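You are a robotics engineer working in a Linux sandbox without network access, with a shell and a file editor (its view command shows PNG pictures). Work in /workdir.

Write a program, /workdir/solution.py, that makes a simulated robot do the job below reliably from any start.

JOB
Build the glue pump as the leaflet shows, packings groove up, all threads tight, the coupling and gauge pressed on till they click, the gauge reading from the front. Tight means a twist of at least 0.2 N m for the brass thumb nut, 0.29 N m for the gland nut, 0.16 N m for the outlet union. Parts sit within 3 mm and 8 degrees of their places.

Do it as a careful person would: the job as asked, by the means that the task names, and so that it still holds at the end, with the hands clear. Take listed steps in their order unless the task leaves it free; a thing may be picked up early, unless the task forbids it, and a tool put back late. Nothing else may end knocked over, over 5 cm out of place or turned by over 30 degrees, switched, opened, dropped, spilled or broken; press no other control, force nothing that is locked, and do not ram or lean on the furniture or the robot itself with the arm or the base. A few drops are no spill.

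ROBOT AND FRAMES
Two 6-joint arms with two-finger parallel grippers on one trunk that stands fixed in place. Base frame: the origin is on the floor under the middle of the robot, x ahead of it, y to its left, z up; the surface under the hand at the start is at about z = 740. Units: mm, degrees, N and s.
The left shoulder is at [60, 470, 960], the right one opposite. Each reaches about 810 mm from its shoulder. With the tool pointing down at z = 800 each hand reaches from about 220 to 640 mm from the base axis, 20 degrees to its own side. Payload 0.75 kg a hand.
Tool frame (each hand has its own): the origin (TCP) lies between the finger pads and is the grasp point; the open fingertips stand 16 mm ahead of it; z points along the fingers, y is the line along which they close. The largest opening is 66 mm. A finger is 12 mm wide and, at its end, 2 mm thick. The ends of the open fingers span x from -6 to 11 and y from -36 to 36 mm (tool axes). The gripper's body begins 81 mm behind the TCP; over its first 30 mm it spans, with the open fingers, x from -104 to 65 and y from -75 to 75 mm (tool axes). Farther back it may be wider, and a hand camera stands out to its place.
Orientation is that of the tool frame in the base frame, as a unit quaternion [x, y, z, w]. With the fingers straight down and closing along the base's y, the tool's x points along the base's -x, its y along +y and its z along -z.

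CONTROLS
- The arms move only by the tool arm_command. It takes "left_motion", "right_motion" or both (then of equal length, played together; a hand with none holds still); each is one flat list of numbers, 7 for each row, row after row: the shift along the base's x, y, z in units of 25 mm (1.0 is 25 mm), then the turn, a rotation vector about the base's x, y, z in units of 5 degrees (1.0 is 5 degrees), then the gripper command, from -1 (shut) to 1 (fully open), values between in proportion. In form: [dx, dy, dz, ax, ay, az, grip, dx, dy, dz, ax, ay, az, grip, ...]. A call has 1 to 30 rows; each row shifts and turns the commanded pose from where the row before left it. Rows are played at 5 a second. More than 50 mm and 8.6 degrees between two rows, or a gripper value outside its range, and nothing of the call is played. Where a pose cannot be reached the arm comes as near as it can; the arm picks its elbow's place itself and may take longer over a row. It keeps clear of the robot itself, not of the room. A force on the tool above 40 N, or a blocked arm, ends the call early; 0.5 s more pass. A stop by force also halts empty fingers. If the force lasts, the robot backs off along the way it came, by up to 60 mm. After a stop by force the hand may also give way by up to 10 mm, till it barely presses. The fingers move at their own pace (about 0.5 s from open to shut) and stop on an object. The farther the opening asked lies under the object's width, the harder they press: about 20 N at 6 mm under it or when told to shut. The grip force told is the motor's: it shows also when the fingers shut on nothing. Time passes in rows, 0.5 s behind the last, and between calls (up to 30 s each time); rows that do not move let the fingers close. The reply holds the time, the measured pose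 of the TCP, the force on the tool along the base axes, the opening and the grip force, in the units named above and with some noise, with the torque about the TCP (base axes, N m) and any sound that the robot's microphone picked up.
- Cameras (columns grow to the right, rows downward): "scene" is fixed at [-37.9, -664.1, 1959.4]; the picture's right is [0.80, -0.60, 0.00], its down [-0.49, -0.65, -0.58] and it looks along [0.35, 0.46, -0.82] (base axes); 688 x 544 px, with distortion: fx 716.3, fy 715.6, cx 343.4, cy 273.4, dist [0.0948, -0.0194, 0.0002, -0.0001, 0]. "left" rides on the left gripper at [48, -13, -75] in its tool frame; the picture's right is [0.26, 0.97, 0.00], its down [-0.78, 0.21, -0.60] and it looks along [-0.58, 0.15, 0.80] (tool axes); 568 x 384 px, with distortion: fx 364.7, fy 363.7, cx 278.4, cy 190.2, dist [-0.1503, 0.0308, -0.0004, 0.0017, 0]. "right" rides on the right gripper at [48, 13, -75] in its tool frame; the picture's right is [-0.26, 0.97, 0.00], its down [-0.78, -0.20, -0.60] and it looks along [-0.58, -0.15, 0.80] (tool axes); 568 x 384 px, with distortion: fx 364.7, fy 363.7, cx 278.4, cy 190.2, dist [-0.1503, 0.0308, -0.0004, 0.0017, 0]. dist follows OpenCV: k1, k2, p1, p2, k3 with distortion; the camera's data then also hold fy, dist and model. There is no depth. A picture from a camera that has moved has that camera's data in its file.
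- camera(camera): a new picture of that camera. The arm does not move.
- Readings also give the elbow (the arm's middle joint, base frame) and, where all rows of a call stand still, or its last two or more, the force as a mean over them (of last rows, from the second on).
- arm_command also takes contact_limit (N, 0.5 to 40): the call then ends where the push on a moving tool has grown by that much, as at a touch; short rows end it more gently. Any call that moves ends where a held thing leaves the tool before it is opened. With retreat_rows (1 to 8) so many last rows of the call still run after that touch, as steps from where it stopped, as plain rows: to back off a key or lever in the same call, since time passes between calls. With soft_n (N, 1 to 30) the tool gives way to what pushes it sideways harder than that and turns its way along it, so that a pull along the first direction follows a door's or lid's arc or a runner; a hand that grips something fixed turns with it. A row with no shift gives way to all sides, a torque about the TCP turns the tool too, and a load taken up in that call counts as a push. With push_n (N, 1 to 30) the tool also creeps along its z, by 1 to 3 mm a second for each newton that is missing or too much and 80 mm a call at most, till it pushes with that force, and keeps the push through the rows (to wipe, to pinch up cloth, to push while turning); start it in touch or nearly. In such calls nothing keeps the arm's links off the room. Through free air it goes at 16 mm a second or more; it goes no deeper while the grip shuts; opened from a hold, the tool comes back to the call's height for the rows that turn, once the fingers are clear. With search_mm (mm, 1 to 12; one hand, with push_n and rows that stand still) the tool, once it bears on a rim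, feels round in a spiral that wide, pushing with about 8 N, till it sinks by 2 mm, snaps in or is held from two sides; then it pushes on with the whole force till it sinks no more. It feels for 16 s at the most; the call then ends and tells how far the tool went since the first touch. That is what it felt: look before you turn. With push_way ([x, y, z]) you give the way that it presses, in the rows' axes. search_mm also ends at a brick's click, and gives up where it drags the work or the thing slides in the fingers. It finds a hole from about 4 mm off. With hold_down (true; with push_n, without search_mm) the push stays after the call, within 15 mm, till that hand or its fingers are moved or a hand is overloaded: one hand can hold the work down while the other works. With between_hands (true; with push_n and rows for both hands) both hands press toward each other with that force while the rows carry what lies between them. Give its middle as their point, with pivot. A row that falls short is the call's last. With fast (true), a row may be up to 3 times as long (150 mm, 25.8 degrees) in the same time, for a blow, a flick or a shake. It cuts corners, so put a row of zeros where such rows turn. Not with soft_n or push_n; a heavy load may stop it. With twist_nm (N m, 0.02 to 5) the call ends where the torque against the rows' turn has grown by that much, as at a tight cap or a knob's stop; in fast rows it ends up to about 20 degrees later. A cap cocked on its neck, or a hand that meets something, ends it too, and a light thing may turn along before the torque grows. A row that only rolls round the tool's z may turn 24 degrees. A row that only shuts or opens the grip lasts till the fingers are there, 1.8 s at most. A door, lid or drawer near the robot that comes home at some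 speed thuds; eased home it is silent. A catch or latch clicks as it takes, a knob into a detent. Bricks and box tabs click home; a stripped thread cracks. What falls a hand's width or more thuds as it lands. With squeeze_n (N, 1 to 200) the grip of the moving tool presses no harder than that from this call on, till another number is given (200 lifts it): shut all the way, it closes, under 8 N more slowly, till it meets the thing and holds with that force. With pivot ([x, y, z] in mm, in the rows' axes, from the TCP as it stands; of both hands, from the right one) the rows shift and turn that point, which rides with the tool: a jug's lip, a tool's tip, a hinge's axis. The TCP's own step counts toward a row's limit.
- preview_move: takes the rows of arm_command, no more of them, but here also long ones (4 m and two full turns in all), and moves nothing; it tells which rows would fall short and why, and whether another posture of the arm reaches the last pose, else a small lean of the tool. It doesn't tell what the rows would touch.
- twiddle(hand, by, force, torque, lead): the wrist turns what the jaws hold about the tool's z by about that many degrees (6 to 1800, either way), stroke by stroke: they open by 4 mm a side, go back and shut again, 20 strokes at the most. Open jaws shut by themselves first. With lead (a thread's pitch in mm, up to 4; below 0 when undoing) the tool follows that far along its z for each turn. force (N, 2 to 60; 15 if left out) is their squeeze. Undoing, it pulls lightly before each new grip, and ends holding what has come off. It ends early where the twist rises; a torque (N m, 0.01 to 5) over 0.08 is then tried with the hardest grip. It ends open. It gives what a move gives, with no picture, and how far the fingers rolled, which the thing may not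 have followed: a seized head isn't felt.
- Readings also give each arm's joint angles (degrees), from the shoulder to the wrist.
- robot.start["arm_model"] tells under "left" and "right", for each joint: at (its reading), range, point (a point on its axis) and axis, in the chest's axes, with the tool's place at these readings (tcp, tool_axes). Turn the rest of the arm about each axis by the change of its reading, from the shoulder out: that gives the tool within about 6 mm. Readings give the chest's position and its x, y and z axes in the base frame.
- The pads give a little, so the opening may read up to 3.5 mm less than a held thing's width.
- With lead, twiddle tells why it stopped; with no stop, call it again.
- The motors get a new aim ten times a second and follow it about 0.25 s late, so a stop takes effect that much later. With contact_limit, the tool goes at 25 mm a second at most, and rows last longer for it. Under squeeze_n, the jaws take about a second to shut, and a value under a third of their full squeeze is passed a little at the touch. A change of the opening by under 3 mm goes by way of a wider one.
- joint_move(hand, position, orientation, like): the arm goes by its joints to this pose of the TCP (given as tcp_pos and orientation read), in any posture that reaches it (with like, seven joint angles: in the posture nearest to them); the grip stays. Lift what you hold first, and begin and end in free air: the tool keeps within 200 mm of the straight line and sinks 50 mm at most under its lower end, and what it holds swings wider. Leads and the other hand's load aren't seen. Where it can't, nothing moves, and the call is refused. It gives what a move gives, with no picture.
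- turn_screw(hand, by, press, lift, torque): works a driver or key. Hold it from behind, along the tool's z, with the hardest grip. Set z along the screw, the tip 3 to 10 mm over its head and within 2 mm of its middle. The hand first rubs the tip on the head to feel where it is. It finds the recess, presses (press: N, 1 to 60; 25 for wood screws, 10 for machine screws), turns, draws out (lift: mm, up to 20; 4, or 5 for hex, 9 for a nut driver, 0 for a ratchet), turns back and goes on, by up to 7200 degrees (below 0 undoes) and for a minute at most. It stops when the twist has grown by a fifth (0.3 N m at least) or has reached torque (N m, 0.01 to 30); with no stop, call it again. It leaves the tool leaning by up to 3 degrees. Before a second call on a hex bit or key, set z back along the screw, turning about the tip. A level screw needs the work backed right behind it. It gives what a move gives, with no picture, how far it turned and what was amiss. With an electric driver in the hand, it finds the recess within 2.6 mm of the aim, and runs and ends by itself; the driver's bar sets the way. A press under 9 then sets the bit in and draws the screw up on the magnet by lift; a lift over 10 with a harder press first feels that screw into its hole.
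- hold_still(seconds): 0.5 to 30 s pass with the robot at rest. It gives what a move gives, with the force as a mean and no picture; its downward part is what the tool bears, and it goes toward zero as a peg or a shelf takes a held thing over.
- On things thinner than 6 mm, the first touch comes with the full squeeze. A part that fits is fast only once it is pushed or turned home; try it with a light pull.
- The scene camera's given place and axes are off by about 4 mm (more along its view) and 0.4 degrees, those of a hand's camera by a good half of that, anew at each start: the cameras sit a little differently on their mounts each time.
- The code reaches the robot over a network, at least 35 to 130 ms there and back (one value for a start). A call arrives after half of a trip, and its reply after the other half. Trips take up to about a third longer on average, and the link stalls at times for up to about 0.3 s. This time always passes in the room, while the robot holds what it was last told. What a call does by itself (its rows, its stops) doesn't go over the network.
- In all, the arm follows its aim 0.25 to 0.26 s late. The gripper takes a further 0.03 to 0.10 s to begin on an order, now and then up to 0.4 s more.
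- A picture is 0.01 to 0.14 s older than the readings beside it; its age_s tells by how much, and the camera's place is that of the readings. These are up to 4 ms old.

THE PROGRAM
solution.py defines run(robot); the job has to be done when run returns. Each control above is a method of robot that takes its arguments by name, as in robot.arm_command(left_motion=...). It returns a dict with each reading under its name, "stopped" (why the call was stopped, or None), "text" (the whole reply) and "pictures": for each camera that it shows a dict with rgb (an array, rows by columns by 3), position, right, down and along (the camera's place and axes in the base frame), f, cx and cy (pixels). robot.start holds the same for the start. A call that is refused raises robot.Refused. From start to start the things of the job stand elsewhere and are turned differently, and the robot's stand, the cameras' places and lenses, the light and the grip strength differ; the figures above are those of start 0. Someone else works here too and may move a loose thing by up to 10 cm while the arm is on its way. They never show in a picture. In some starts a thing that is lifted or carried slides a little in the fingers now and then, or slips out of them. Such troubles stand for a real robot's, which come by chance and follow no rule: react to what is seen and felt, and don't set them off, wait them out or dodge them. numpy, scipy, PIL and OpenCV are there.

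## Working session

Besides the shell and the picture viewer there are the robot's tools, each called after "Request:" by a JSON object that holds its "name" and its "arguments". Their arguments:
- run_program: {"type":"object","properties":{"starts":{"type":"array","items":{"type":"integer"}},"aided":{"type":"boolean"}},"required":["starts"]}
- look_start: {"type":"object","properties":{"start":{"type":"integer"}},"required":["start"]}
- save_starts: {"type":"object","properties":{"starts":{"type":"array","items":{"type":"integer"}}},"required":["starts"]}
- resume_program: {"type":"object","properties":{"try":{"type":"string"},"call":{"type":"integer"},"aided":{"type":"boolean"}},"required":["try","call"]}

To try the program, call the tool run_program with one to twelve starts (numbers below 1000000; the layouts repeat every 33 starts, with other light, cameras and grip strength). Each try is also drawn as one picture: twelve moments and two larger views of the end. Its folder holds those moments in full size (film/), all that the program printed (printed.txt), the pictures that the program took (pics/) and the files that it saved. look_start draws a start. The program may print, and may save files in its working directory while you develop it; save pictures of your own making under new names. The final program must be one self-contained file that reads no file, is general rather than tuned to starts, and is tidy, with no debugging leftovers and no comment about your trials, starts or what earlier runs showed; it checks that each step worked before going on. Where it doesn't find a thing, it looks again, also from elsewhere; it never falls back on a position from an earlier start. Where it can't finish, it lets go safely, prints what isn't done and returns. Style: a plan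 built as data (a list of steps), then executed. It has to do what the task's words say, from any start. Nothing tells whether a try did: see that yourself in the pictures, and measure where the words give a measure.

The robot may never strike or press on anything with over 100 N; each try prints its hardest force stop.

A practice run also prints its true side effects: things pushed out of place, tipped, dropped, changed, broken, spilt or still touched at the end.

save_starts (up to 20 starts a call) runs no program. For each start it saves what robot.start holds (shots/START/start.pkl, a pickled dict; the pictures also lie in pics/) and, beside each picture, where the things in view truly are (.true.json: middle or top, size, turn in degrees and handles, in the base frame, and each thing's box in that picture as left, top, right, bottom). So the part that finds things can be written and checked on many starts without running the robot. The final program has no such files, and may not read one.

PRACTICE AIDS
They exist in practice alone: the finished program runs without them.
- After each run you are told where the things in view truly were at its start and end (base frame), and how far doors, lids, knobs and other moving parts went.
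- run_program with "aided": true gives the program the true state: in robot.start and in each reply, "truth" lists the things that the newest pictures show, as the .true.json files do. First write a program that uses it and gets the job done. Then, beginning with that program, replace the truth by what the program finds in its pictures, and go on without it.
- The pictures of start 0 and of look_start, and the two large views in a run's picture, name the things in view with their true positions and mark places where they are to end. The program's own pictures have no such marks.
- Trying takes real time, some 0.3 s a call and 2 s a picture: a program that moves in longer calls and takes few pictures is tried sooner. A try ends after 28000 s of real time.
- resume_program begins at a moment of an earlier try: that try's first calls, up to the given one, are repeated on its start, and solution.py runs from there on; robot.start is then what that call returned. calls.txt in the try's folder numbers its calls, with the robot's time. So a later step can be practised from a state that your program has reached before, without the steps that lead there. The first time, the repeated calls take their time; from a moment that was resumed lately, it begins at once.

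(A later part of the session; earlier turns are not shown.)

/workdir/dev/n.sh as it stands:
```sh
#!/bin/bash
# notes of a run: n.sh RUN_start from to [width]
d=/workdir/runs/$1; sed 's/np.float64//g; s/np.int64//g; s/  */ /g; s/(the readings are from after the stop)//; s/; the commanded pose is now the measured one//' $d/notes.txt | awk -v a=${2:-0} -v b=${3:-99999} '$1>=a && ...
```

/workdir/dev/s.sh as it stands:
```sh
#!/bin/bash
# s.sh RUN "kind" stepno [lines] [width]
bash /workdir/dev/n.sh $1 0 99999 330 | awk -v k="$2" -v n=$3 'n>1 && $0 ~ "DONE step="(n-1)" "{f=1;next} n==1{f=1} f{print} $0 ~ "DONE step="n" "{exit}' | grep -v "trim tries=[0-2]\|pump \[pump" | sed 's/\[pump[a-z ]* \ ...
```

```bash
cd /workdir; bash dev/s.sh 033_start3 x 8 70 200; echo; bash dev/s.sh 033_start12 x 8 60 200
```

```text
266 plan kind=thumb nut arm=right lean=36 cost=25.57 relay=[310.0 50.0 740.0]
269 pick s0.70 v1.00 moved=[0.7 0.4 0.0] yaw=0.00 tilt=0.00 truth=nut(538,-106,7 t0 y95) #29
276 descend tries=3 owed=4.13 miss=[0.4 0.5 0.3]
277 grip opening=25.70 force=21.90 miss=[0.4 0.5 0.3]
282 descend tries=2 owed=-0.29 miss=[-1.1 0.8 -0.4]
284 plan kind=thumb nut arm=left lean=15 cost=14.58 relay=None
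288 pick s0.71 v1.00 moved=[-0.9 1.2 0.0] yaw=0.00 tilt=0.00 truth=nut(307,50,7 t0 y120) #30
291 descend tries=1 owed=-1.17 miss=[-1.2 0.7 0.2]
292 grip opening=25.60 force=22.60 miss=[-1.2 0.7 0.2]
295 held s0.75 v0.73 moved=[-0.6 0.3 -0.5] tilt=[ 0.2 -0.9 -0.5] #31
295 aim Ps0.30 s0.00 v0.00 moved=[-0.1 -1.3 -0.2] yaw=0.00 #32
297 descend tries=1 owed=-0.04 miss=[ 1.1 -3.7 -0.0]
305 trim tries=7 miss=[0.5 0.8]
305 hover d=[ 0.9 -1.8 2.4] F=[ 4.6 -4.8 3.1] op=25.60
306 sunk d=[ 1.1 0.3 -1.0] F=[ 1.7 -1.5 4.7] op=25.60
308 wiggled d=[ 0.6 0.7 -7.0] F=[-9.8 9.0 2.7] op=25.60
310 strokes cost=64.77 arm=left lean=15 first=384 last=252
313 inspect s0.79 v0.98 Ps0.00 d=[0.0 0.6 7.2] tilt=1.16 =nut(487,72,122 t0 y118) #33
318 descend tries=2 owed=1.09 miss=[-0.3 -0.6 -2.1]
320 stroke turned=66.40 stopped=False op=25.60 d=[ 0.2 0.6 -2.1] c=[ 0.5 -0.4 -0.2] tw=0.14
324 stroke turned=199.03 stopped=False op=25.90 d=[-0.3 -1.0 -0.8] c=[ 0.5 -0.6 -0.7] tw=0.14
328 stroke turned=331.71 stopped=False op=25.60 d=[-0.4 -1.1 0.0] c=[ 0.3 -0.2 -1.1] tw=0.18
332 stroke turned=464.15 stopped=False op=25.90 d=[ 0.2 0.5 -0.7] c=[ 0.3 -0.5 -1.5] tw=0.12
336 stroke turned=596.62 stopped=False op=25.60 d=[-0.1 -0.4 -0.0] c=[ 0.4 -0.6 -2.0] tw=0.16
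340 stroke turned=729.03 stopped=False op=25.90 d=[0.0 0.0 0.0] c=[ 0.5 -0.6 -2.4] tw=0.13
344 stroke turned=861.57 stopped=False op=25.70 d=[-0.0 -0.0 0.1] c=[ 0.4 -0.6 -2.9] tw=0.15
348 stroke turned=994.33 stopped=False op=25.60 d=[ 0.1 0.2 -0.9] c=[ 0.5 -0.6 -3.3] tw=0.12
352 stroke turned=1126.90 stopped=False op=25.90 d=[-0.3 -0.9 -0.2] c=[ 0.5 -0.4 -3.8] tw=0.17
356 stroke turned=1259.55 stopped=False op=25.60 d=[-0.0 -0.1 -0.3] c=[ 0.5 -0.6 -4.2] tw=0.13
360 stroke turned=1392.21 stopped=False op=25.90 d=[ 0.1 0.3 -0.3] c=[ 0.4 -0.5 -4.6] tw=0.16
364 stroke turned=1524.93 stopped=False op=25.60 d=[-0.1 -0.4 0.3] c=[ 0.5 -0.6 -5.1] tw=0.16
368 stroke turned=1657.50 stopped=False op=25.60 d=[-0.2 -0.6 -0.2] c=[ 0.4 -0.6 -5.5] tw=0.14
372 stroke turned=1790.17 stopped=False op=25.90 d=[-0.3 -0.8 0.2] c=[ 0.4 -0.8 -6.0] tw=0.17
376 stroke turned=1922.53 stopped=False op=25.60 d=[0.1 0.4 0.0] c=[ 0.3 -0.4 -6.4] tw=0.15
380 stroke turned=2054.99 stopped=False op=25.90 d=[ 0.2 0.7 -0.7] c=[ 0.3 -0.4 -6.8] tw=0.15
384 stroke turned=2186.94 stopped=False op=26.10 d=[0.8 2.6 0.0] c=[ 0.2 -0.4 -7.2] tw=0.38
388 stroke turned=2189.06 stopped=True op=25.60 d=[-1.1 -0.5 0.1] c=[-0.0 0.1 -7.2] tw=-0.20
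393 inspect s0.74 v0.96 Ps0.00 d=[-0.0 1.4 -0.4] tilt=0.80 =nut(487,72,114 t0 y99) #34
398 descend tries=2 owed=1.19 miss=[-0.5 0.6 -1.1]
400 prove stopped=True limit=0.24 rolled=7.20 op=25.60 tw=-0.06
403 TROUBLE why=the left fingers are shut on nothing
405 strokes cost=82.93 arm=left lean=22 first=312 last=252
408 inspect s0.67 v0.98 Ps0.00 d=[ 0.5 1.1 -1.6] tilt=1.27 =nut(487,72,114 t0 y99) #35
412 descend tries=2 owed=-2.29 miss=[-0.8 1.6 -1.9]
414 stroke turned=2189.45 stopped=False op=25.90 d=[ 0.3 0.9 -1.6] c=[0.2 0.2 1.6] tw=0.34
418 stroke turned=2207.23 stopped=True op=25.60 d=[ 0.2 -0.4 -0.5] c=[0.2 0.2 1.6] tw=-0.41
424 inspect s0.64 v0.98 Ps0.00 d=[ 0.4 1.1 -1.4] tilt=1.21 =nut(487,72,114 t0 y98) #36
427 descend tries=1 owed=-4.68 miss=[-0.8 1.9 -3.1]
429 prove stopped=True limit=0.22 rolled=2.29 op=25.60 tw=-0.27
432 TROUBLE why=the left fingers are shut on nothing
434 strokes cost=84.04 arm=left lean=22 first=312 last=252
438 inspect s0.66 v0.98 Ps0.00 d=[ 0.4 1.1 -1.5] tilt=1.14 =nut(487,72,114 t0 y98) #37
443 trim tries=3 miss=[-0.4 -0.6]
445 descend tries=2 owed=1.39 miss=[-0.1 0.2 -0.0]
447 stroke turned=2189.63 stopped=False op=25.90 d=[0.4 1.4 0.1] c=[0.2 0.1 1.5] tw=0.39
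451 stroke turned=2195.20 stopped=True op=26.30 d=[ 0.4 -0.6 0.6] c=[0.5 0.3 1.5] tw=-0.25
457 inspect s0.63 v0.98 Ps0.00 d=[ 0.4 1.0 -1.6] tilt=1.30 =nut(487,72,114 t0 y98) #38
463 descend tries=3 owed=0.30 miss=[ 0.0 -0.1 -0.5]
465 prove stopped=True limit=0.20 rolled=1.66 op=25.60 tw=-0.28
468 TROUBLE why=the left fingers are shut on nothing
470 strokes cost=87.88 arm=left lean=22 first=312 last=252
474 inspect s0.66 v0.98 Ps0.00 d=[ 0.4 1.0 -1.6] tilt=1.28 =nut(487,72,114 t0 y98) #39
481 descend tries=3 owed=3.01 miss=[-0.7 0.4 0.1]
483 stroke turned=2188.95 stopped=False op=25.90 d=[0.2 0.5 0.2] c=[0.2 0.1 1.6] tw=0.39
487 stroke turned=2192.98 stopped=True op=26.30 d=[-0.0 0.0 -1.3] c=[0.5 0.3 1.6] tw=-0.12
493 inspect s0.67 v0.98 Ps0.00 d=[ 0.5 1.1 -1.4] tilt=1.36 =nut(487,72,114 t0 y98) #40
499 descend tries=2 owed=1.10 miss=[-0.7 0.9 -1.3]
501 prove stopped=False limit=0.20 rolled=23.63 op=25.90 tw=0.29
505 TROUBLE why=the left arm was stopped: stopped in row 13 (left hand): the held thing left the tool
507 strokes cost=90.40 arm=left lean=15 first=312 last=252

255 plan kind=thumb nut arm=right lean=15 cost=2.53 relay=[290.0 -30.0 740.0]
258 pick s0.72 v1.00 moved=[ 0.0 -0.4 0.0] yaw=0.00 tilt=0.00 truth=nut(412,-37,7 t0 y-15) #30
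262 trim tries=3 miss=[ 0.3 -0.2]
264 descend tries=2 owed=2.29 miss=[0.3 0.1 0.2]
265 grip opening=25.90 force=32.80 miss=[0.3 0.1 0.2]
269 descend tries=2 owed=-0.05 miss=[-0.1 0.1 0.3]
271 plan kind=thumb nut arm=left lean=8 cost=6.23 relay=None
275 pick s0.81 v1.00 moved=[ 0.2 1.1 -0.0] yaw=-0.00 tilt=0.00 truth=nut(289,-30,7 t0 y-3) #31
279 descend tries=2 owed=0.08 miss=[-0.3 -0.3 -0.6]
280 grip opening=25.70 force=33.20 miss=[-0.3 -0.3 -0.6]
283 held s0.74 v0.74 moved=[-0.2 0.6 0.5] tilt=[-0.0 -1.2 0.0] #32
283 aim Ps0.29 s0.00 v0.00 moved=[ 0.6 -1.2 0.0] yaw=0.00 #33
285 descend tries=1 owed=-1.58 miss=[-0.8 0.1 -1.0]
288 trim tries=3 miss=[ 0.1 -0.2]
288 hover d=[ 0.3 -0.0 2.4] F=[-14.4 11.0 -1.1] op=25.70
289 sunk d=[ 2.2 -1.1 -0.3] F=[ 3.5 -2.6 7.9] op=25.70
291 wiggled d=[ 3.0 -2.9 -0.1] F=[-3.0 2.0 6.9] op=25.70
293 wiggled d=[ 3.9 -3.1 -0.4] F=[ 0.9 -0.7 9.0] op=25.70
295 wiggled d=[ 4.7 -5.6 -1.0] F=[ 5.0 -3.9 10.5] op=25.70
295 TROUBLE why=it did not go on
298 held s0.75 v0.73 moved=[0.6 0.1 0.1] tilt=[-0.1 4.5 0.2] #34
298 aim Ps0.26 s0.00 v0.00 moved=[ 0.8 -0.8 -0.1] yaw=-0.02 #35
300 descend tries=1 owed=-3.46 miss=[-2.1 0.9 -0.3]
308 trim tries=7 miss=[-0.1 -0.6]
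308 hover d=[-0.2 -0.5 0.2] F=[-4.9 4.5 1.1] op=25.40
309 sunk d=[ 0.0 0.2 -1.9] F=[-2.7 2.1 4.9] op=25.40
311 wiggled d=[ 0.2 1.5 -7.0] F=[-4.5 5.7 3.6] op=25.40
313 strokes cost=24.15 arm=left lean=0 first=408 last=228
316 inspect s0.78 v0.98 Ps0.00 d=[0.4 1.3 7.4] tilt=1.11 =nut(464,134,122 t0 y14) #36
321 descend tries=2 owed=-1.10 miss=[-1.1 0.6 -0.4]
323 stroke turned=89.17 stopped=False op=25.70 d=[ 1.3 1.4 -0.1] c=[ 0.4 -0.4 -0.5] tw=0.05
327 stroke turned=269.20 stopped=False op=25.70 d=[0.4 0.5 2.2] c=[ 0.3 -0.2 -1.1] tw=0.10
331 stroke turned=448.75 stopped=False op=25.70 d=[0.0 0.0 2.2] c=[ 0.5 -0.5 -1.7] tw=0.04
335 stroke turned=628.60 stopped=False op=25.70 d=[ 0.3 0.4 -1.1] c=[ 0.4 -0.3 -2.3] tw=0.10
339 stroke turned=808.81 stopped=False op=25.70 d=[ 0.2 0.3 -0.2] c=[ 0.5 -0.5 -2.9] tw=0.03
343 stroke turned=989.04 stopped=False op=25.70 d=[-0.2 -0.3 1.2] c=[ 0.4 -0.4 -3.5] tw=0.06
347 stroke turned=1168.81 stopped=False op=25.70 d=[0.3 0.3 0.1] c=[ 0.5 -0.4 -4.1] tw=0.02
351 stroke turned=1348.76 stopped=False op=25.70 d=[-0.5 -0.6 0.3] c=[ 0.7 -0.6 -4.7] tw=0.02
355 stroke turned=1528.91 stopped=False op=25.70 d=[ 0.1 0.2 -0.3] c=[ 0.3 -0.3 -5.3] tw=0.10
359 stroke turned=1708.77 stopped=False op=25.70 d=[-0.1 -0.2 -1.0] c=[ 0.5 -0.4 -5.9] tw=0.13
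363 stroke turned=1888.60 stopped=False op=25.70 d=[-0.1 -0.1 -0.0] c=[ 0.3 -0.3 -6.5] tw=0.04
367 stroke turned=2068.40 stopped=False op=25.70 d=[ 0.4 0.5 -0.8] c=[ 0.4 -0.3 -7.1] tw=0.08
371 stroke turned=2160.57 stopped=True op=25.70 d=[ 0.1 -0.1 0.2] c=[ 0.5 -0.5 -7.4] tw=-0.16
376 inspect s0.79 v0.97 Ps0.00 d=[0.0 0.4 0.3] tilt=0.73 =nut(465,134,114 t0 y11) #37
378 descend tries=1 owed=-3.04 miss=[-1.3 1.6 -1.3]
380 prove stopped=True limit=0.22 rolled=13.16 op=25.10 tw=-0.09
383 TROUBLE why=the left fingers are shut on nothing
385 strokes cost=27.51 arm=left lean=0 first=360 last=180
388 inspect s0.78 v0.98 Ps0.00 d=[ 0.5 0.6 -1.4] tilt=1.59 =nut(465,134,114 t0 y3) #38
393 trim tries=3 miss=[-0.3 0.1]
395 descend tries=2 owed=1.32 miss=[ 0.2 0.8 -1.5]
397 stroke turned=2173.80 stopped=True op=25.40 d=[-0.0 -0.0 -1.3] c=[0.4 0.0 1.4] tw=-0.25
403 inspect s0.77 v0.98 Ps0.00 d=[ 0.4 0.6 -1.3] tilt=1.60 =nut(465,134,114 t0 y2) #39
409 descend tries=2 owed=-0.84 miss=[-0.7 -0.0 -3.1]
411 prove stopped=True limit=0.20 rolled=1.40 op=25.40 tw=-0.14
414 TROUBLE why=the left fingers are shut on nothing
416 strokes cost=31.11 arm=left lean=0 first=384 last=204
420 inspect s0.75 v0.98 Ps0.00 d=[ 0.4 1.0 -1.0] tilt=1.02 =nut(465,134,114 t0 y0) #40
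425 trim tries=3 miss=[ 0.4 -0.6]
428 descend tries=3 owed=1.96 miss=[ 0.3 -0.2 -2.3]
```

```bash
cd /workdir; awk '$1>=371 && $1<=384' runs/033_start12/follow.txt | cut -c1-330; awk '$1>=379 && $1<=384' runs/033_start12/replies.txt | cut -c1-260;  awk '$1>=398 && $1<=404' runs/033_start3/follow.txt | cut -c1-330; sed -n 380,386p runs/033_start12/calls.txt | cut -c1-400
```

```text
373 l n3 want=-0.00,-1.13,-2.00,0.00,3.13,-0.01 daim=-0.00,-3.72,-2.94,-0.32,2.99,0.12 got=0.01,-1.77,-3.07,-0.30,3.01,0.30 lead=-0.01,-1.96,0.13,-0.02,-0.02,-0.48 sag=-0.04,-1.09,-0.51,-0.36,-0.21,0.04 fr=0.07,1.32,0.44,0.05,0.06,0.30 q=39.02,39.65,60.40,0.71,79.97,-9.30
375 l n5 want=-0.25,-7.24,5.97,0.66,3.07,0.82 daim=-0.32,-5.90,6.35,0.61,2.87,1.12 got=-0.17,-6.49,5.40,0.27,3.09,1.20 lead=-0.20,-0.62,0.50,0.08,-0.30,-0.05 sag=-0.06,-1.62,-0.04,-0.30,-0.21,-0.02 fr=0.08,1.24,0.44,0.07,0.07,0.27 q=38.85,33.13,65.74,0.88,82.93,-8.10
377 l n6 want=-0.02,7.05,-3.89,0.40,-3.37,11.68 daim=0.07,7.11,-4.00,0.09,-3.35,11.98 got=0.01,6.78,-3.73,0.10,-3.52,11.90 lead=-0.14,-0.29,0.23,0.07,-0.13,0.03 sag=-0.06,-1.51,-0.12,-0.26,-0.19,-0.05 fr=0.08,1.26,0.44,0.10,0.06,0.25 q=38.86,39.91,62.02,0.99,79.41,3.80
382 l n2 want=-0.02,-0.98,1.38,-0.00,-2.10,12.84 daim=-0.02,-3.98,1.70,-0.19,-2.35,13.35 got=0.08,-2.36,1.29,-0.57,-2.28,13.70 lead=-0.10,-1.63,0.41,0.38,-0.07,-0.65 sag=-0.06,-1.51,-0.12,-0.26,-0.19,-0.05 fr=0.08,1.26,0.44,0.10,0.06,0.25 q=38.93,39.91,63.67,0.71,76.37,4.70
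379 arm_command {'squeeze_n': 200} t=682.8 left joints allow a turn about the tool's z of: [170.0, -170.0]
380 arm_command {'twist_nm': 0.21999999999999997} t=687.2 left joints allow a turn about the tool's z of: [160.0, -180.0] | stopped in row 8 (left hand): the torque grew by the amount asked; the commanded pose is now the measured one
381 arm_command {} t=688.1 left joints allow a turn about the tool's z of: [160.0, -180.0]
382 arm_command {} t=689.5 left joints allow a turn about the tool's z of: [180.0, -170.0]
383 arm_command {'squeeze_n': 200} t=690.5 left joints allow a turn about the tool's z of: [180.0, -170.0]
384 arm_command {} t=691.4 left joints allow a turn about the tool's z of: [180.0, -170.0]
402 l n1 want=0.49,-2.40,4.71,-1.79,-5.67,8.18 daim=0.66,-5.16,4.85,-2.11,-5.86,9.01 got=0.75,-3.82,4.58,-2.19,-5.71,9.20 lead=-0.09,-1.32,0.25,0.18,-0.28,-0.69 sag=-0.01,-1.44,-0.27,-0.01,0.02,0.20 fr=0.17,1.08,0.39,0.21,0.34,0.13 q=44.61,39.98,64.40,-4.60,58.71,17.20
380 687.2 s arm_command
381 688.1 s arm_command
382 689.5 s arm_command
383 690.5 s arm_command
384 691.4 s arm_command
385 693.2 s arm_command
386 694.3 s joint_move
```

```bash
cd /workdir; ls; wc -l src/*.py; cat src/a_arm.py
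```

```text
dev
follow.txt
pics
runs
shots
solution.py
src
src_v1
src_v2
start0
tmp
   371 src/a_arm.py
   200 src/b_shapes.py
   259 src/c_sight.py
   273 src/d_world.py
   455 src/e_hands.py
   379 src/f_job.py
  1937 total
import re

import cv2
import numpy as np
from scipy import ndimage
from scipy.spatial.transform import Rotation

TABLE = 740.0
UP = np.array([0.0, 0.0, 1.0])
DOWN = np.diag([-1.0, 1.0, -1.0])
CIRCLE = np.array([(np.cos(angle), np.sin(angle), 0) for angle in np.arange(12) * np.pi / 6])
JOINTS = [0, 1, 3, 4, 5, 6]
WRIST = 200.0
REACH = 590.0
WIDEST = 66.0
norm = np.linalg.norm


class Trouble(Exception):
    """An attempt did not work."""


class Impasse(Exception):
    """Trying again would not help."""


class Stopped(Trouble):
    """A move ended early."""


def turn(vector):
    """Rotation matrix of a rotation vector in degrees."""
    return cv2.Rodrigues(np.radians(np.asarray(vector, float)))[0]


def spin(degrees):
    return turn([0, 0, degrees])


def turn_between(before, after):
    return Rotation.from_matrix(after @ before.T).as_rotvec(degrees=True)


def heading(vector):
    return np.degrees(np.arctan2(vector[1], vector[0]))


def wrap(degrees, period=360):
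    return (degrees + period / 2) % period - period / 2


def cross(a, b):
    return a[..., [1, 2, 0]] * b[..., [2, 0, 1]] - a[..., [2, 0, 1]] * b[..., [1, 2, 0]]


def hand_axes(bearing, lean=0.0):
    """Fingers down, camera looking toward bearing, fingertips leaning that way."""
    return spin(bearing) @ turn([0, -lean, 0]) @ DOWN


def squared(matrix):
    left, _, right = np.linalg.svd(np.array(matrix, float))
    return left @ right


def camera_axes(picture):
    return squared([picture["right"], picture["down"], picture["along"]]).T


# ------------------------------------------------------------------ the arms

class Arm:
    """Moves one hand to true poses, allowing for joint offsets and joint friction."""

    FRICTION = np.array([0.14, 1.2, 0.33, 0.15, 0.2, 0.3])
    SAG = np.array([0.0, -1.3, -0.45, 0.05, 0.1, 0.0])
    STIFFNESS = np.array([1350.0, 2300.0, 2700.0, 500.0, 750.0, 180.0])

    def __init__(self, robot, name, heard):
        self.robot, self.name, self.heard = robot, name, heard
        self.errors = np.zeros(15)  # joint offsets, camera shift, camera turn, shoulder shift
        model, chest = robot.start["arm_model"][name], np.array(robot.start["chest position"])
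        self.home = np.array(model["at"])[JOINTS]
        self.limits = np.array(model["range"])[JOINTS]
        self.points = np.array(model["point"])[JOINTS] + chest
        self.axes = np.array(model["axis"])[JOINTS]
        self.axes /= norm(self.axes, axis=1)[:, None]
        self.tool = np.array(model["tcp"]) + chest, squared(model["tool_axes"]).T
        self.shoulder = self.points[1]
        self.forearm = np.arange(40, 260, 25)[:, None] * np.sign(self.axes[3] @ (self.points[2] - self.points[4]))
        self.read(robot.start)
        (at, axes, _), picture = self.forward(self.joints), robot.start["pictures"][name]
        self.mount = axes.T @ (picture["position"] - at), axes.T @ camera_axes(picture)
        self.grip = self.opening
        self.sag, self.friction, self.wrist_lead = self.SAG.copy(), self.FRICTION.copy(), self.FRICTION.copy()
        self.doubt = np.array([np.diag([0.1 + 0.15 * f, 0.3 * f]) ** 2 for f in self.FRICTION])
        self.lose_aim()

    def forward(self, joints):
        """Tool position, tool axes and Jacobian (per radian) at these joint angles."""
        rotation, shift, axes, points = np.eye(3), np.zeros(3), [], []
        for axis, point, angle in zip(self.axes, self.points, joints - self.home):
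            axes.append(rotation @ axis)
            points.append(rotation @ point + shift)
            step = turn(axis * angle)
            shift = rotation @ (point - step @ point) + shift
            rotation = rotation @ step
        position, axes = rotation @ self.tool[0] + shift, np.array(axes)
        return position, rotation @ self.tool[1], np.c_[cross(axes, position - points), axes].T

    def inverse(self, position, axes, joints):
        joints = np.array(joints, float)
        for _ in range(40):
            at, turned, jacobian = self.forward(joints)
            miss = np.r_[position - at, np.radians(turn_between(turned, axes))]
            step = np.degrees(np.linalg.lstsq(jacobian, miss, rcond=None)[0])
            joints += step * min(1, 15 / (abs(step).max() + 1e-9))
            if abs(step).max() < 2e-3:
                return joints
        raise Trouble(f"the {self.name} hand does not reach {np.round(position)}")

    def read(self, reply):
        self.reply = reply
        self.read_pose = (np.array(reply[self.name + "_tcp_pos"]),
                          Rotation.from_quat(reply[self.name + "_orientation"]).as_matrix())
        self.joints = np.array(reply[self.name + "_joint angles"])[JOINTS]
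        at, _, jacobian = self.forward(self.joints)
        self.joints += np.degrees(np.linalg.pinv(jacobian[:3]) @ (self.read_pose[0] - at))
        self.opening = reply[self.name + "_opening"]
        self.listen(reply)

    def listen(self, reply):
        for sounds in re.findall(r"heard: (.*)", reply.get("text", "")):
            self.heard += re.findall(r"\w+", sounds)

    def truly(self, joints):
        position, axes, jacobian = self.forward(joints + self.errors[:6])
        return position + self.errors[12:], axes, jacobian

    def pose(self):
        """Where the tool truly is."""
        return self.truly(self.joints)[:2]

    def hull(self, joints, points):
        """These points of the tool, and the underside of the forearm, in the room."""
        position, axes, jacobian = self.truly(joints)
        under = position - WRIST * axes[:, 2] + self.forearm * jacobian[3:, 3] - 32 * UP
        return np.vstack([position + points @ axes.T] + [under + side * jacobian[3:, 1] for side in (-22, 0, 22)])

    def solve(self, position, axes, near=None):
        """Motor angles that truly put the tool at this pose."""
        if near is None:
            out = position - WRIST * axes[:, 2] - self.shoulder
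            roll = wrap(heading(axes[:, 1]) - 90 - heading(out))
            near = np.array([heading(out) * self.axes[0, 2], 20, 90, 0, 65, roll * np.sign(self.axes[5, 2])])
        return self.inverse(position - self.errors[12:], axes, near + self.errors[:6]) - self.errors[:6]

    def play(self, aims, rest=0, **options):
        """Sends motor angles as rows."""
        aims = list(aims) + [aims[-1]] * rest
        for first in range(0, len(aims), 30):
            rows, (at, turned, _) = [], self.forward(self.aim)
            for self.aim in aims[first:first + 30]:
                position, axes, _ = self.forward(self.aim)
                rows += [*(position - at) / 25, *turn_between(turned, axes) / 5, np.clip(self.grip / 33 - 1, -1, 1)]
                at, turned = position, axes
            try:
                self.read(self.robot.arm_command(**{self.name + "_motion": [float(v) for v in rows]}, **options))
                stopped = self.reply["stopped"] or ("out of reach" in self.reply["text"] and "it fell short")
            except self.robot.Refused as refusal:
                stopped = refusal
            if stopped:
                self.lose_aim()
                raise Stopped(f"the {self.name} arm was stopped: {stopped}")
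            if self.is_empty():
                raise Trouble(f"the {self.name} fingers are shut on nothing")

    def is_empty(self):
        return self.grip == 0 and self.opening < 1.2

    def lose_aim(self):
        """After a stop, the commanded pose is only roughly known."""
        self.aim, self.strain, self.way, self.sure = self.joints.copy(), np.zeros(6), np.zeros(6), False

    def regain_aim(self):
        """A move by the joints, to where the arm already is, sets the commanded pose exactly."""
        aim = self.joints + self.lead(self.joints, 0)
        position, axes, _ = self.forward(aim)
        try:
            self.read(self.robot.joint_move(hand=self.name, position=position.tolist(), like=self.reply[self.name + "_joint angles"],
                                            orientation=Rotation.from_matrix(axes).as_quat().tolist()))
            self.aim, self.way, self.sure = aim, np.zeros(6), True
        except self.robot.Refused:
            self.sure = False

    def shares(self, joints):
        """The shares of the learnt sag and friction that each joint has in this posture."""
        position, axes, _ = self.forward(joints)
        reach = norm((position - WRIST * axes[:, 2] - self.shoulder)[:2])
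        return np.array([[1, reach / 470, 1, 1, 1, 1], [1, 0.36 + reach / 800, 1, 1, 1, 1]])

    def lead(self, joints, way):
        """How far the command has to lie from these angles for the joints to move that way."""
        return (self.shares(joints) * [self.sag, way * self.friction]).sum(0)

    def slack_lead(self, share):
        """The present lead, cut back to a share of what it takes to move each joint."""
        return np.clip(self.aim - self.joints, self.lead(self.joints, -share), self.lead(self.joints, share))

    def go(self, path, rest=1, learn=True, **options):
        """Runs along motor angles, leading each joint by its friction."""
        before, last, lead, way, aims = self.joints, self.joints, self.slack_lead(0.7), np.zeros(6), []
        for joints in path:
            moving = abs(joints - last) > 0.04
            way = np.where(moving, np.sign(joints - last), way)
            last = np.where(moving, joints, last)
            lead = np.where(moving, self.lead(joints, way), lead)
            aims.append(joints + lead)
        self.way, self.strain = way, np.zeros(6)
        self.play(self.split(aims, 3 if options.get("fast") else 1), rest, **options)
        self.doubt += np.diag([0.003, 0.002]) ** 2 * norm(self.joints[1:3] - before[1:3]) ** 2 + np.diag([2e-4, 1e-4])
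        if learn and self.sure:
            self.learn_friction(way, self.joints - before)

    def learn_friction(self, way, moved):
        shares, surprises = self.shares(self.joints), self.aim - self.joints - self.lead(self.joints, way)
        for joint in np.flatnonzero(way):
            if abs(moved[joint]) > 0.06 or surprises[joint] * way[joint] > 0:
                sense, doubt = shares[:, joint] * [1, way[joint]], self.doubt[joint]
                gain = doubt @ sense / (sense @ doubt @ sense + 0.13 ** 2)
                self.sag[joint] += gain[0] * np.clip(surprises[joint], -1, 1)
                self.friction[joint] += gain[1] * np.clip(surprises[joint], -1, 1)
                doubt -= np.outer(gain, sense @ doubt)
        self.friction = np.clip(self.friction, 0.3 * self.FRICTION, 2.5 * self.FRICTION)

    def relax(self):
        """Stops pressing, without moving."""
        self.way, self.strain = np.zeros(6), np.zeros(6)
        self.play(self.split([self.joints + self.slack_lead(0.5)]))

    def split(self, aims, stride=1):
        """Adds rows between aims that lie too far apart for one row."""
        rows, last = [], self.aim
        for aim in aims:
            (at, turned, _), (position, axes, _) = self.forward(last), self.forward(aim)
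            count = int(max(norm(position - at) / 46, norm(turn_between(turned, axes)) / 8.2) / stride) + 1
            rows += list(np.linspace(last, aim, count + 1)[1:])
            last = aim
        return rows

    def line(self, position, axes, step=30.0, start=None):
        """Motor angles along a straight line that slows toward its end."""
        path = [self.joints if start is None else start]
        at, turned, _ = self.truly(path[0])
        rotation = turn_between(turned, axes)
        count = int(max(norm(position - at) / step, norm(rotation) / 6)) + 1
        shares = np.linspace(0, 1, count + 1)[1:]
        if norm(position - at) > 8:
            shares = np.r_[shares[:-1], 1 - 0.3 / count, 1]
        for share in shares:
            path.append(self.solve(at + share * (position - at), turn(share * rotation) @ turned, path[-1]))
        return path[1:]

    def swing(self, position, axes, start=None):
        """Motor angles for a long move at height, around the shoulder."""
        start = self.joints if start is None else start
        at, goal = self.truly(start)[0], self.solve(position, axes)
        count = int(max(norm(position - at) / 38, abs(goal - start).max() / 7)) + 1
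        path = []
        for share in np.r_[np.linspace(0, 1, count + 1)[1:-1], 1 - 0.3 / count]:
            joints = start + share * (goal - start)
            point, turned, _ = self.truly(joints)
            point[2] = at[2] + share * (position[2] - at[2])
            path.append(self.solve(self.within_reach(point, turned), turned, joints))
        return path + [goal]

    def within_reach(self, position, axes):
        """The position, drawn toward the shoulder as far as the arm's length asks."""
        out = position - WRIST * axes[:, 2] - self.shoulder
        spare = np.sqrt(max(REACH ** 2 - out[2] ** 2, 0)) / norm(out[:2])
        return position - np.r_[out[:2], 0] * max(1 - spare, 0)

    def rates(self, point):
        """Where a point of the tool is, and how it moves for each degree of each joint."""
        position, axes, jacobian = self.truly(self.joints)
        return position + axes @ point, np.radians(jacobian[:3] + cross(jacobian[3:].T, axes @ point).T)

    def above(self, point, goal, height):
        """From where the shoulder alone would lower a point of the tool by that height onto goal."""
        rates = self.rates(point)[1][:, 1]
        return goal + rates * height / rates[2]

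    def trim(self, point, goal, tolerance, arc=False):
        """Brings a point of the tool over goal, or onto the shoulder's arc through it.

        The joints stick and slip, so the wrist takes a run-up and tries till it comes to rest well.
        """
        for _ in range(8):
            at, rates = self.rates(point)
            miss = (self.above(point, goal, arc * (at - goal)[2]) - at)[:2]
            step = np.linalg.solve(rates[:2, 3:5], miss)
            off = abs(step) * norm(rates[:2, 3:5], axis=0) > tolerance
            if not off.any():
                break
            if norm(miss) > 5:
                position, axes = self.pose()
                self.go(self.line(position + [*miss, 0], axes))
                continue
            way, target = np.r_[0, 0, 0, -1.0 * off, 0], self.joints + np.r_[0, 0, 0, step, 0]
            aim = np.where(way, target + self.lead(target, 0) + way * self.wrist_lead, self.aim)
            self.play([aim - way * share for share in (1.7, 1.7, 0.8, 0.2, 0)])
            self.way = np.where(way, way, self.way)
            self.wrist_lead += 0.5 * way * np.clip(target - self.joints, -0.5, 0.5)
        note("trim", tries=_, miss=miss)

    def nudge(self, step, rows):
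        """A short move, in which joints that go on their way keep the lead that they were seen to need."""
        way = np.sign(step) * (abs(step) > 0.05)
        first = self.joints + np.where((way == 0) | (way == self.way), self.aim - self.joints, self.lead(self.joints, way))
        self.way = np.where(way, way, self.way)
        self.play(self.split(np.linspace(first, first + step * abs(way), rows + 1)[1:]), 1)

    def descend(self, point, goal):
        """Lowers a point of the tool onto goal with shoulder and wrist, or till it rests on something."""
        owed = 0.0
        for _ in range(5):
            at, rates = self.rates(point)
            drop = at[2] - goal[2]
            short = min(drop / 2, 0.08 * drop * (drop > 5) + 4 * (self.way[1] * rates[2, 1] >= 0))
            if drop < 0.6 or owed > 9:
                break
            step = np.zeros(6)
            step[[1, 3, 4]] = np.linalg.solve(rates[:, [1, 3, 4]], goal + short * UP - at)
            self.nudge(step, int(drop / 5) + 2)
            owed += self.rates(point)[0][2] - goal[2] - short
        note("descend", tries=_, owed=owed, miss=self.rates(point)[0] - goal)
        if owed > 9:
            self.relax()

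    def sink(self, depth, point):
        """Lowers a point of the tool with the shoulder alone, so that the wrist holds still if it meets something."""
        self.nudge(np.eye(6)[1] * -depth / self.rates(point)[1][2, 1], int(depth / 2.5) + 1)

    def wiggle(self, width, roll=0.0):
        """Lets the wrist circle and roll to and fro, widening and narrowing again; both in degrees."""
        centre = self.aim.copy()
        centre[3:] = (self.joints + self.strain + self.sag)[3:]
        shares = np.r_[np.linspace(0.35, 1, 15), np.linspace(0.9, 0, 9)]
        angles = np.arange(len(shares)) * np.pi / 3.5
        sway = shares * [width * np.cos(angles), width * np.sin(angles), roll * np.sin(0.6 * angles)]
        self.way[3:] = 0
        self.play(centre + sway.T @ np.eye(6)[3:])

    def push(self, point, goal, force):
        """Presses straight down with that force, while the wrist keeps a point of the tool over goal."""
        at, rates = self.rates(point)
        strain = self.forward(self.joints)[2][2] * -force / self.STIFFNESS
        aim = self.aim + strain - self.strain
        aim[1:3] = (self.joints + strain + self.lead(self.joints, np.eye(6)[1] * np.sign(strain)))[1:3]
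        aim[3:5] += 0.8 * np.clip(np.linalg.solve(rates[:2, 3:5], (goal - at)[:2]), -0.4, 0.4)
        self.strain = strain
        self.play(self.split(np.linspace(self.aim, aim, 3)[1:]), 1)

    def lift(self, height, step=30.0, **options):
        position, axes = self.pose()
        self.go(self.line(position + height * UP, axes, step), **options)

    def set_grip(self, opening, **options):
        self.grip = min(opening, WIDEST)
        self.doubt[1:3, 0, 0] += 0.03
        self.play([self.aim], **options)
```

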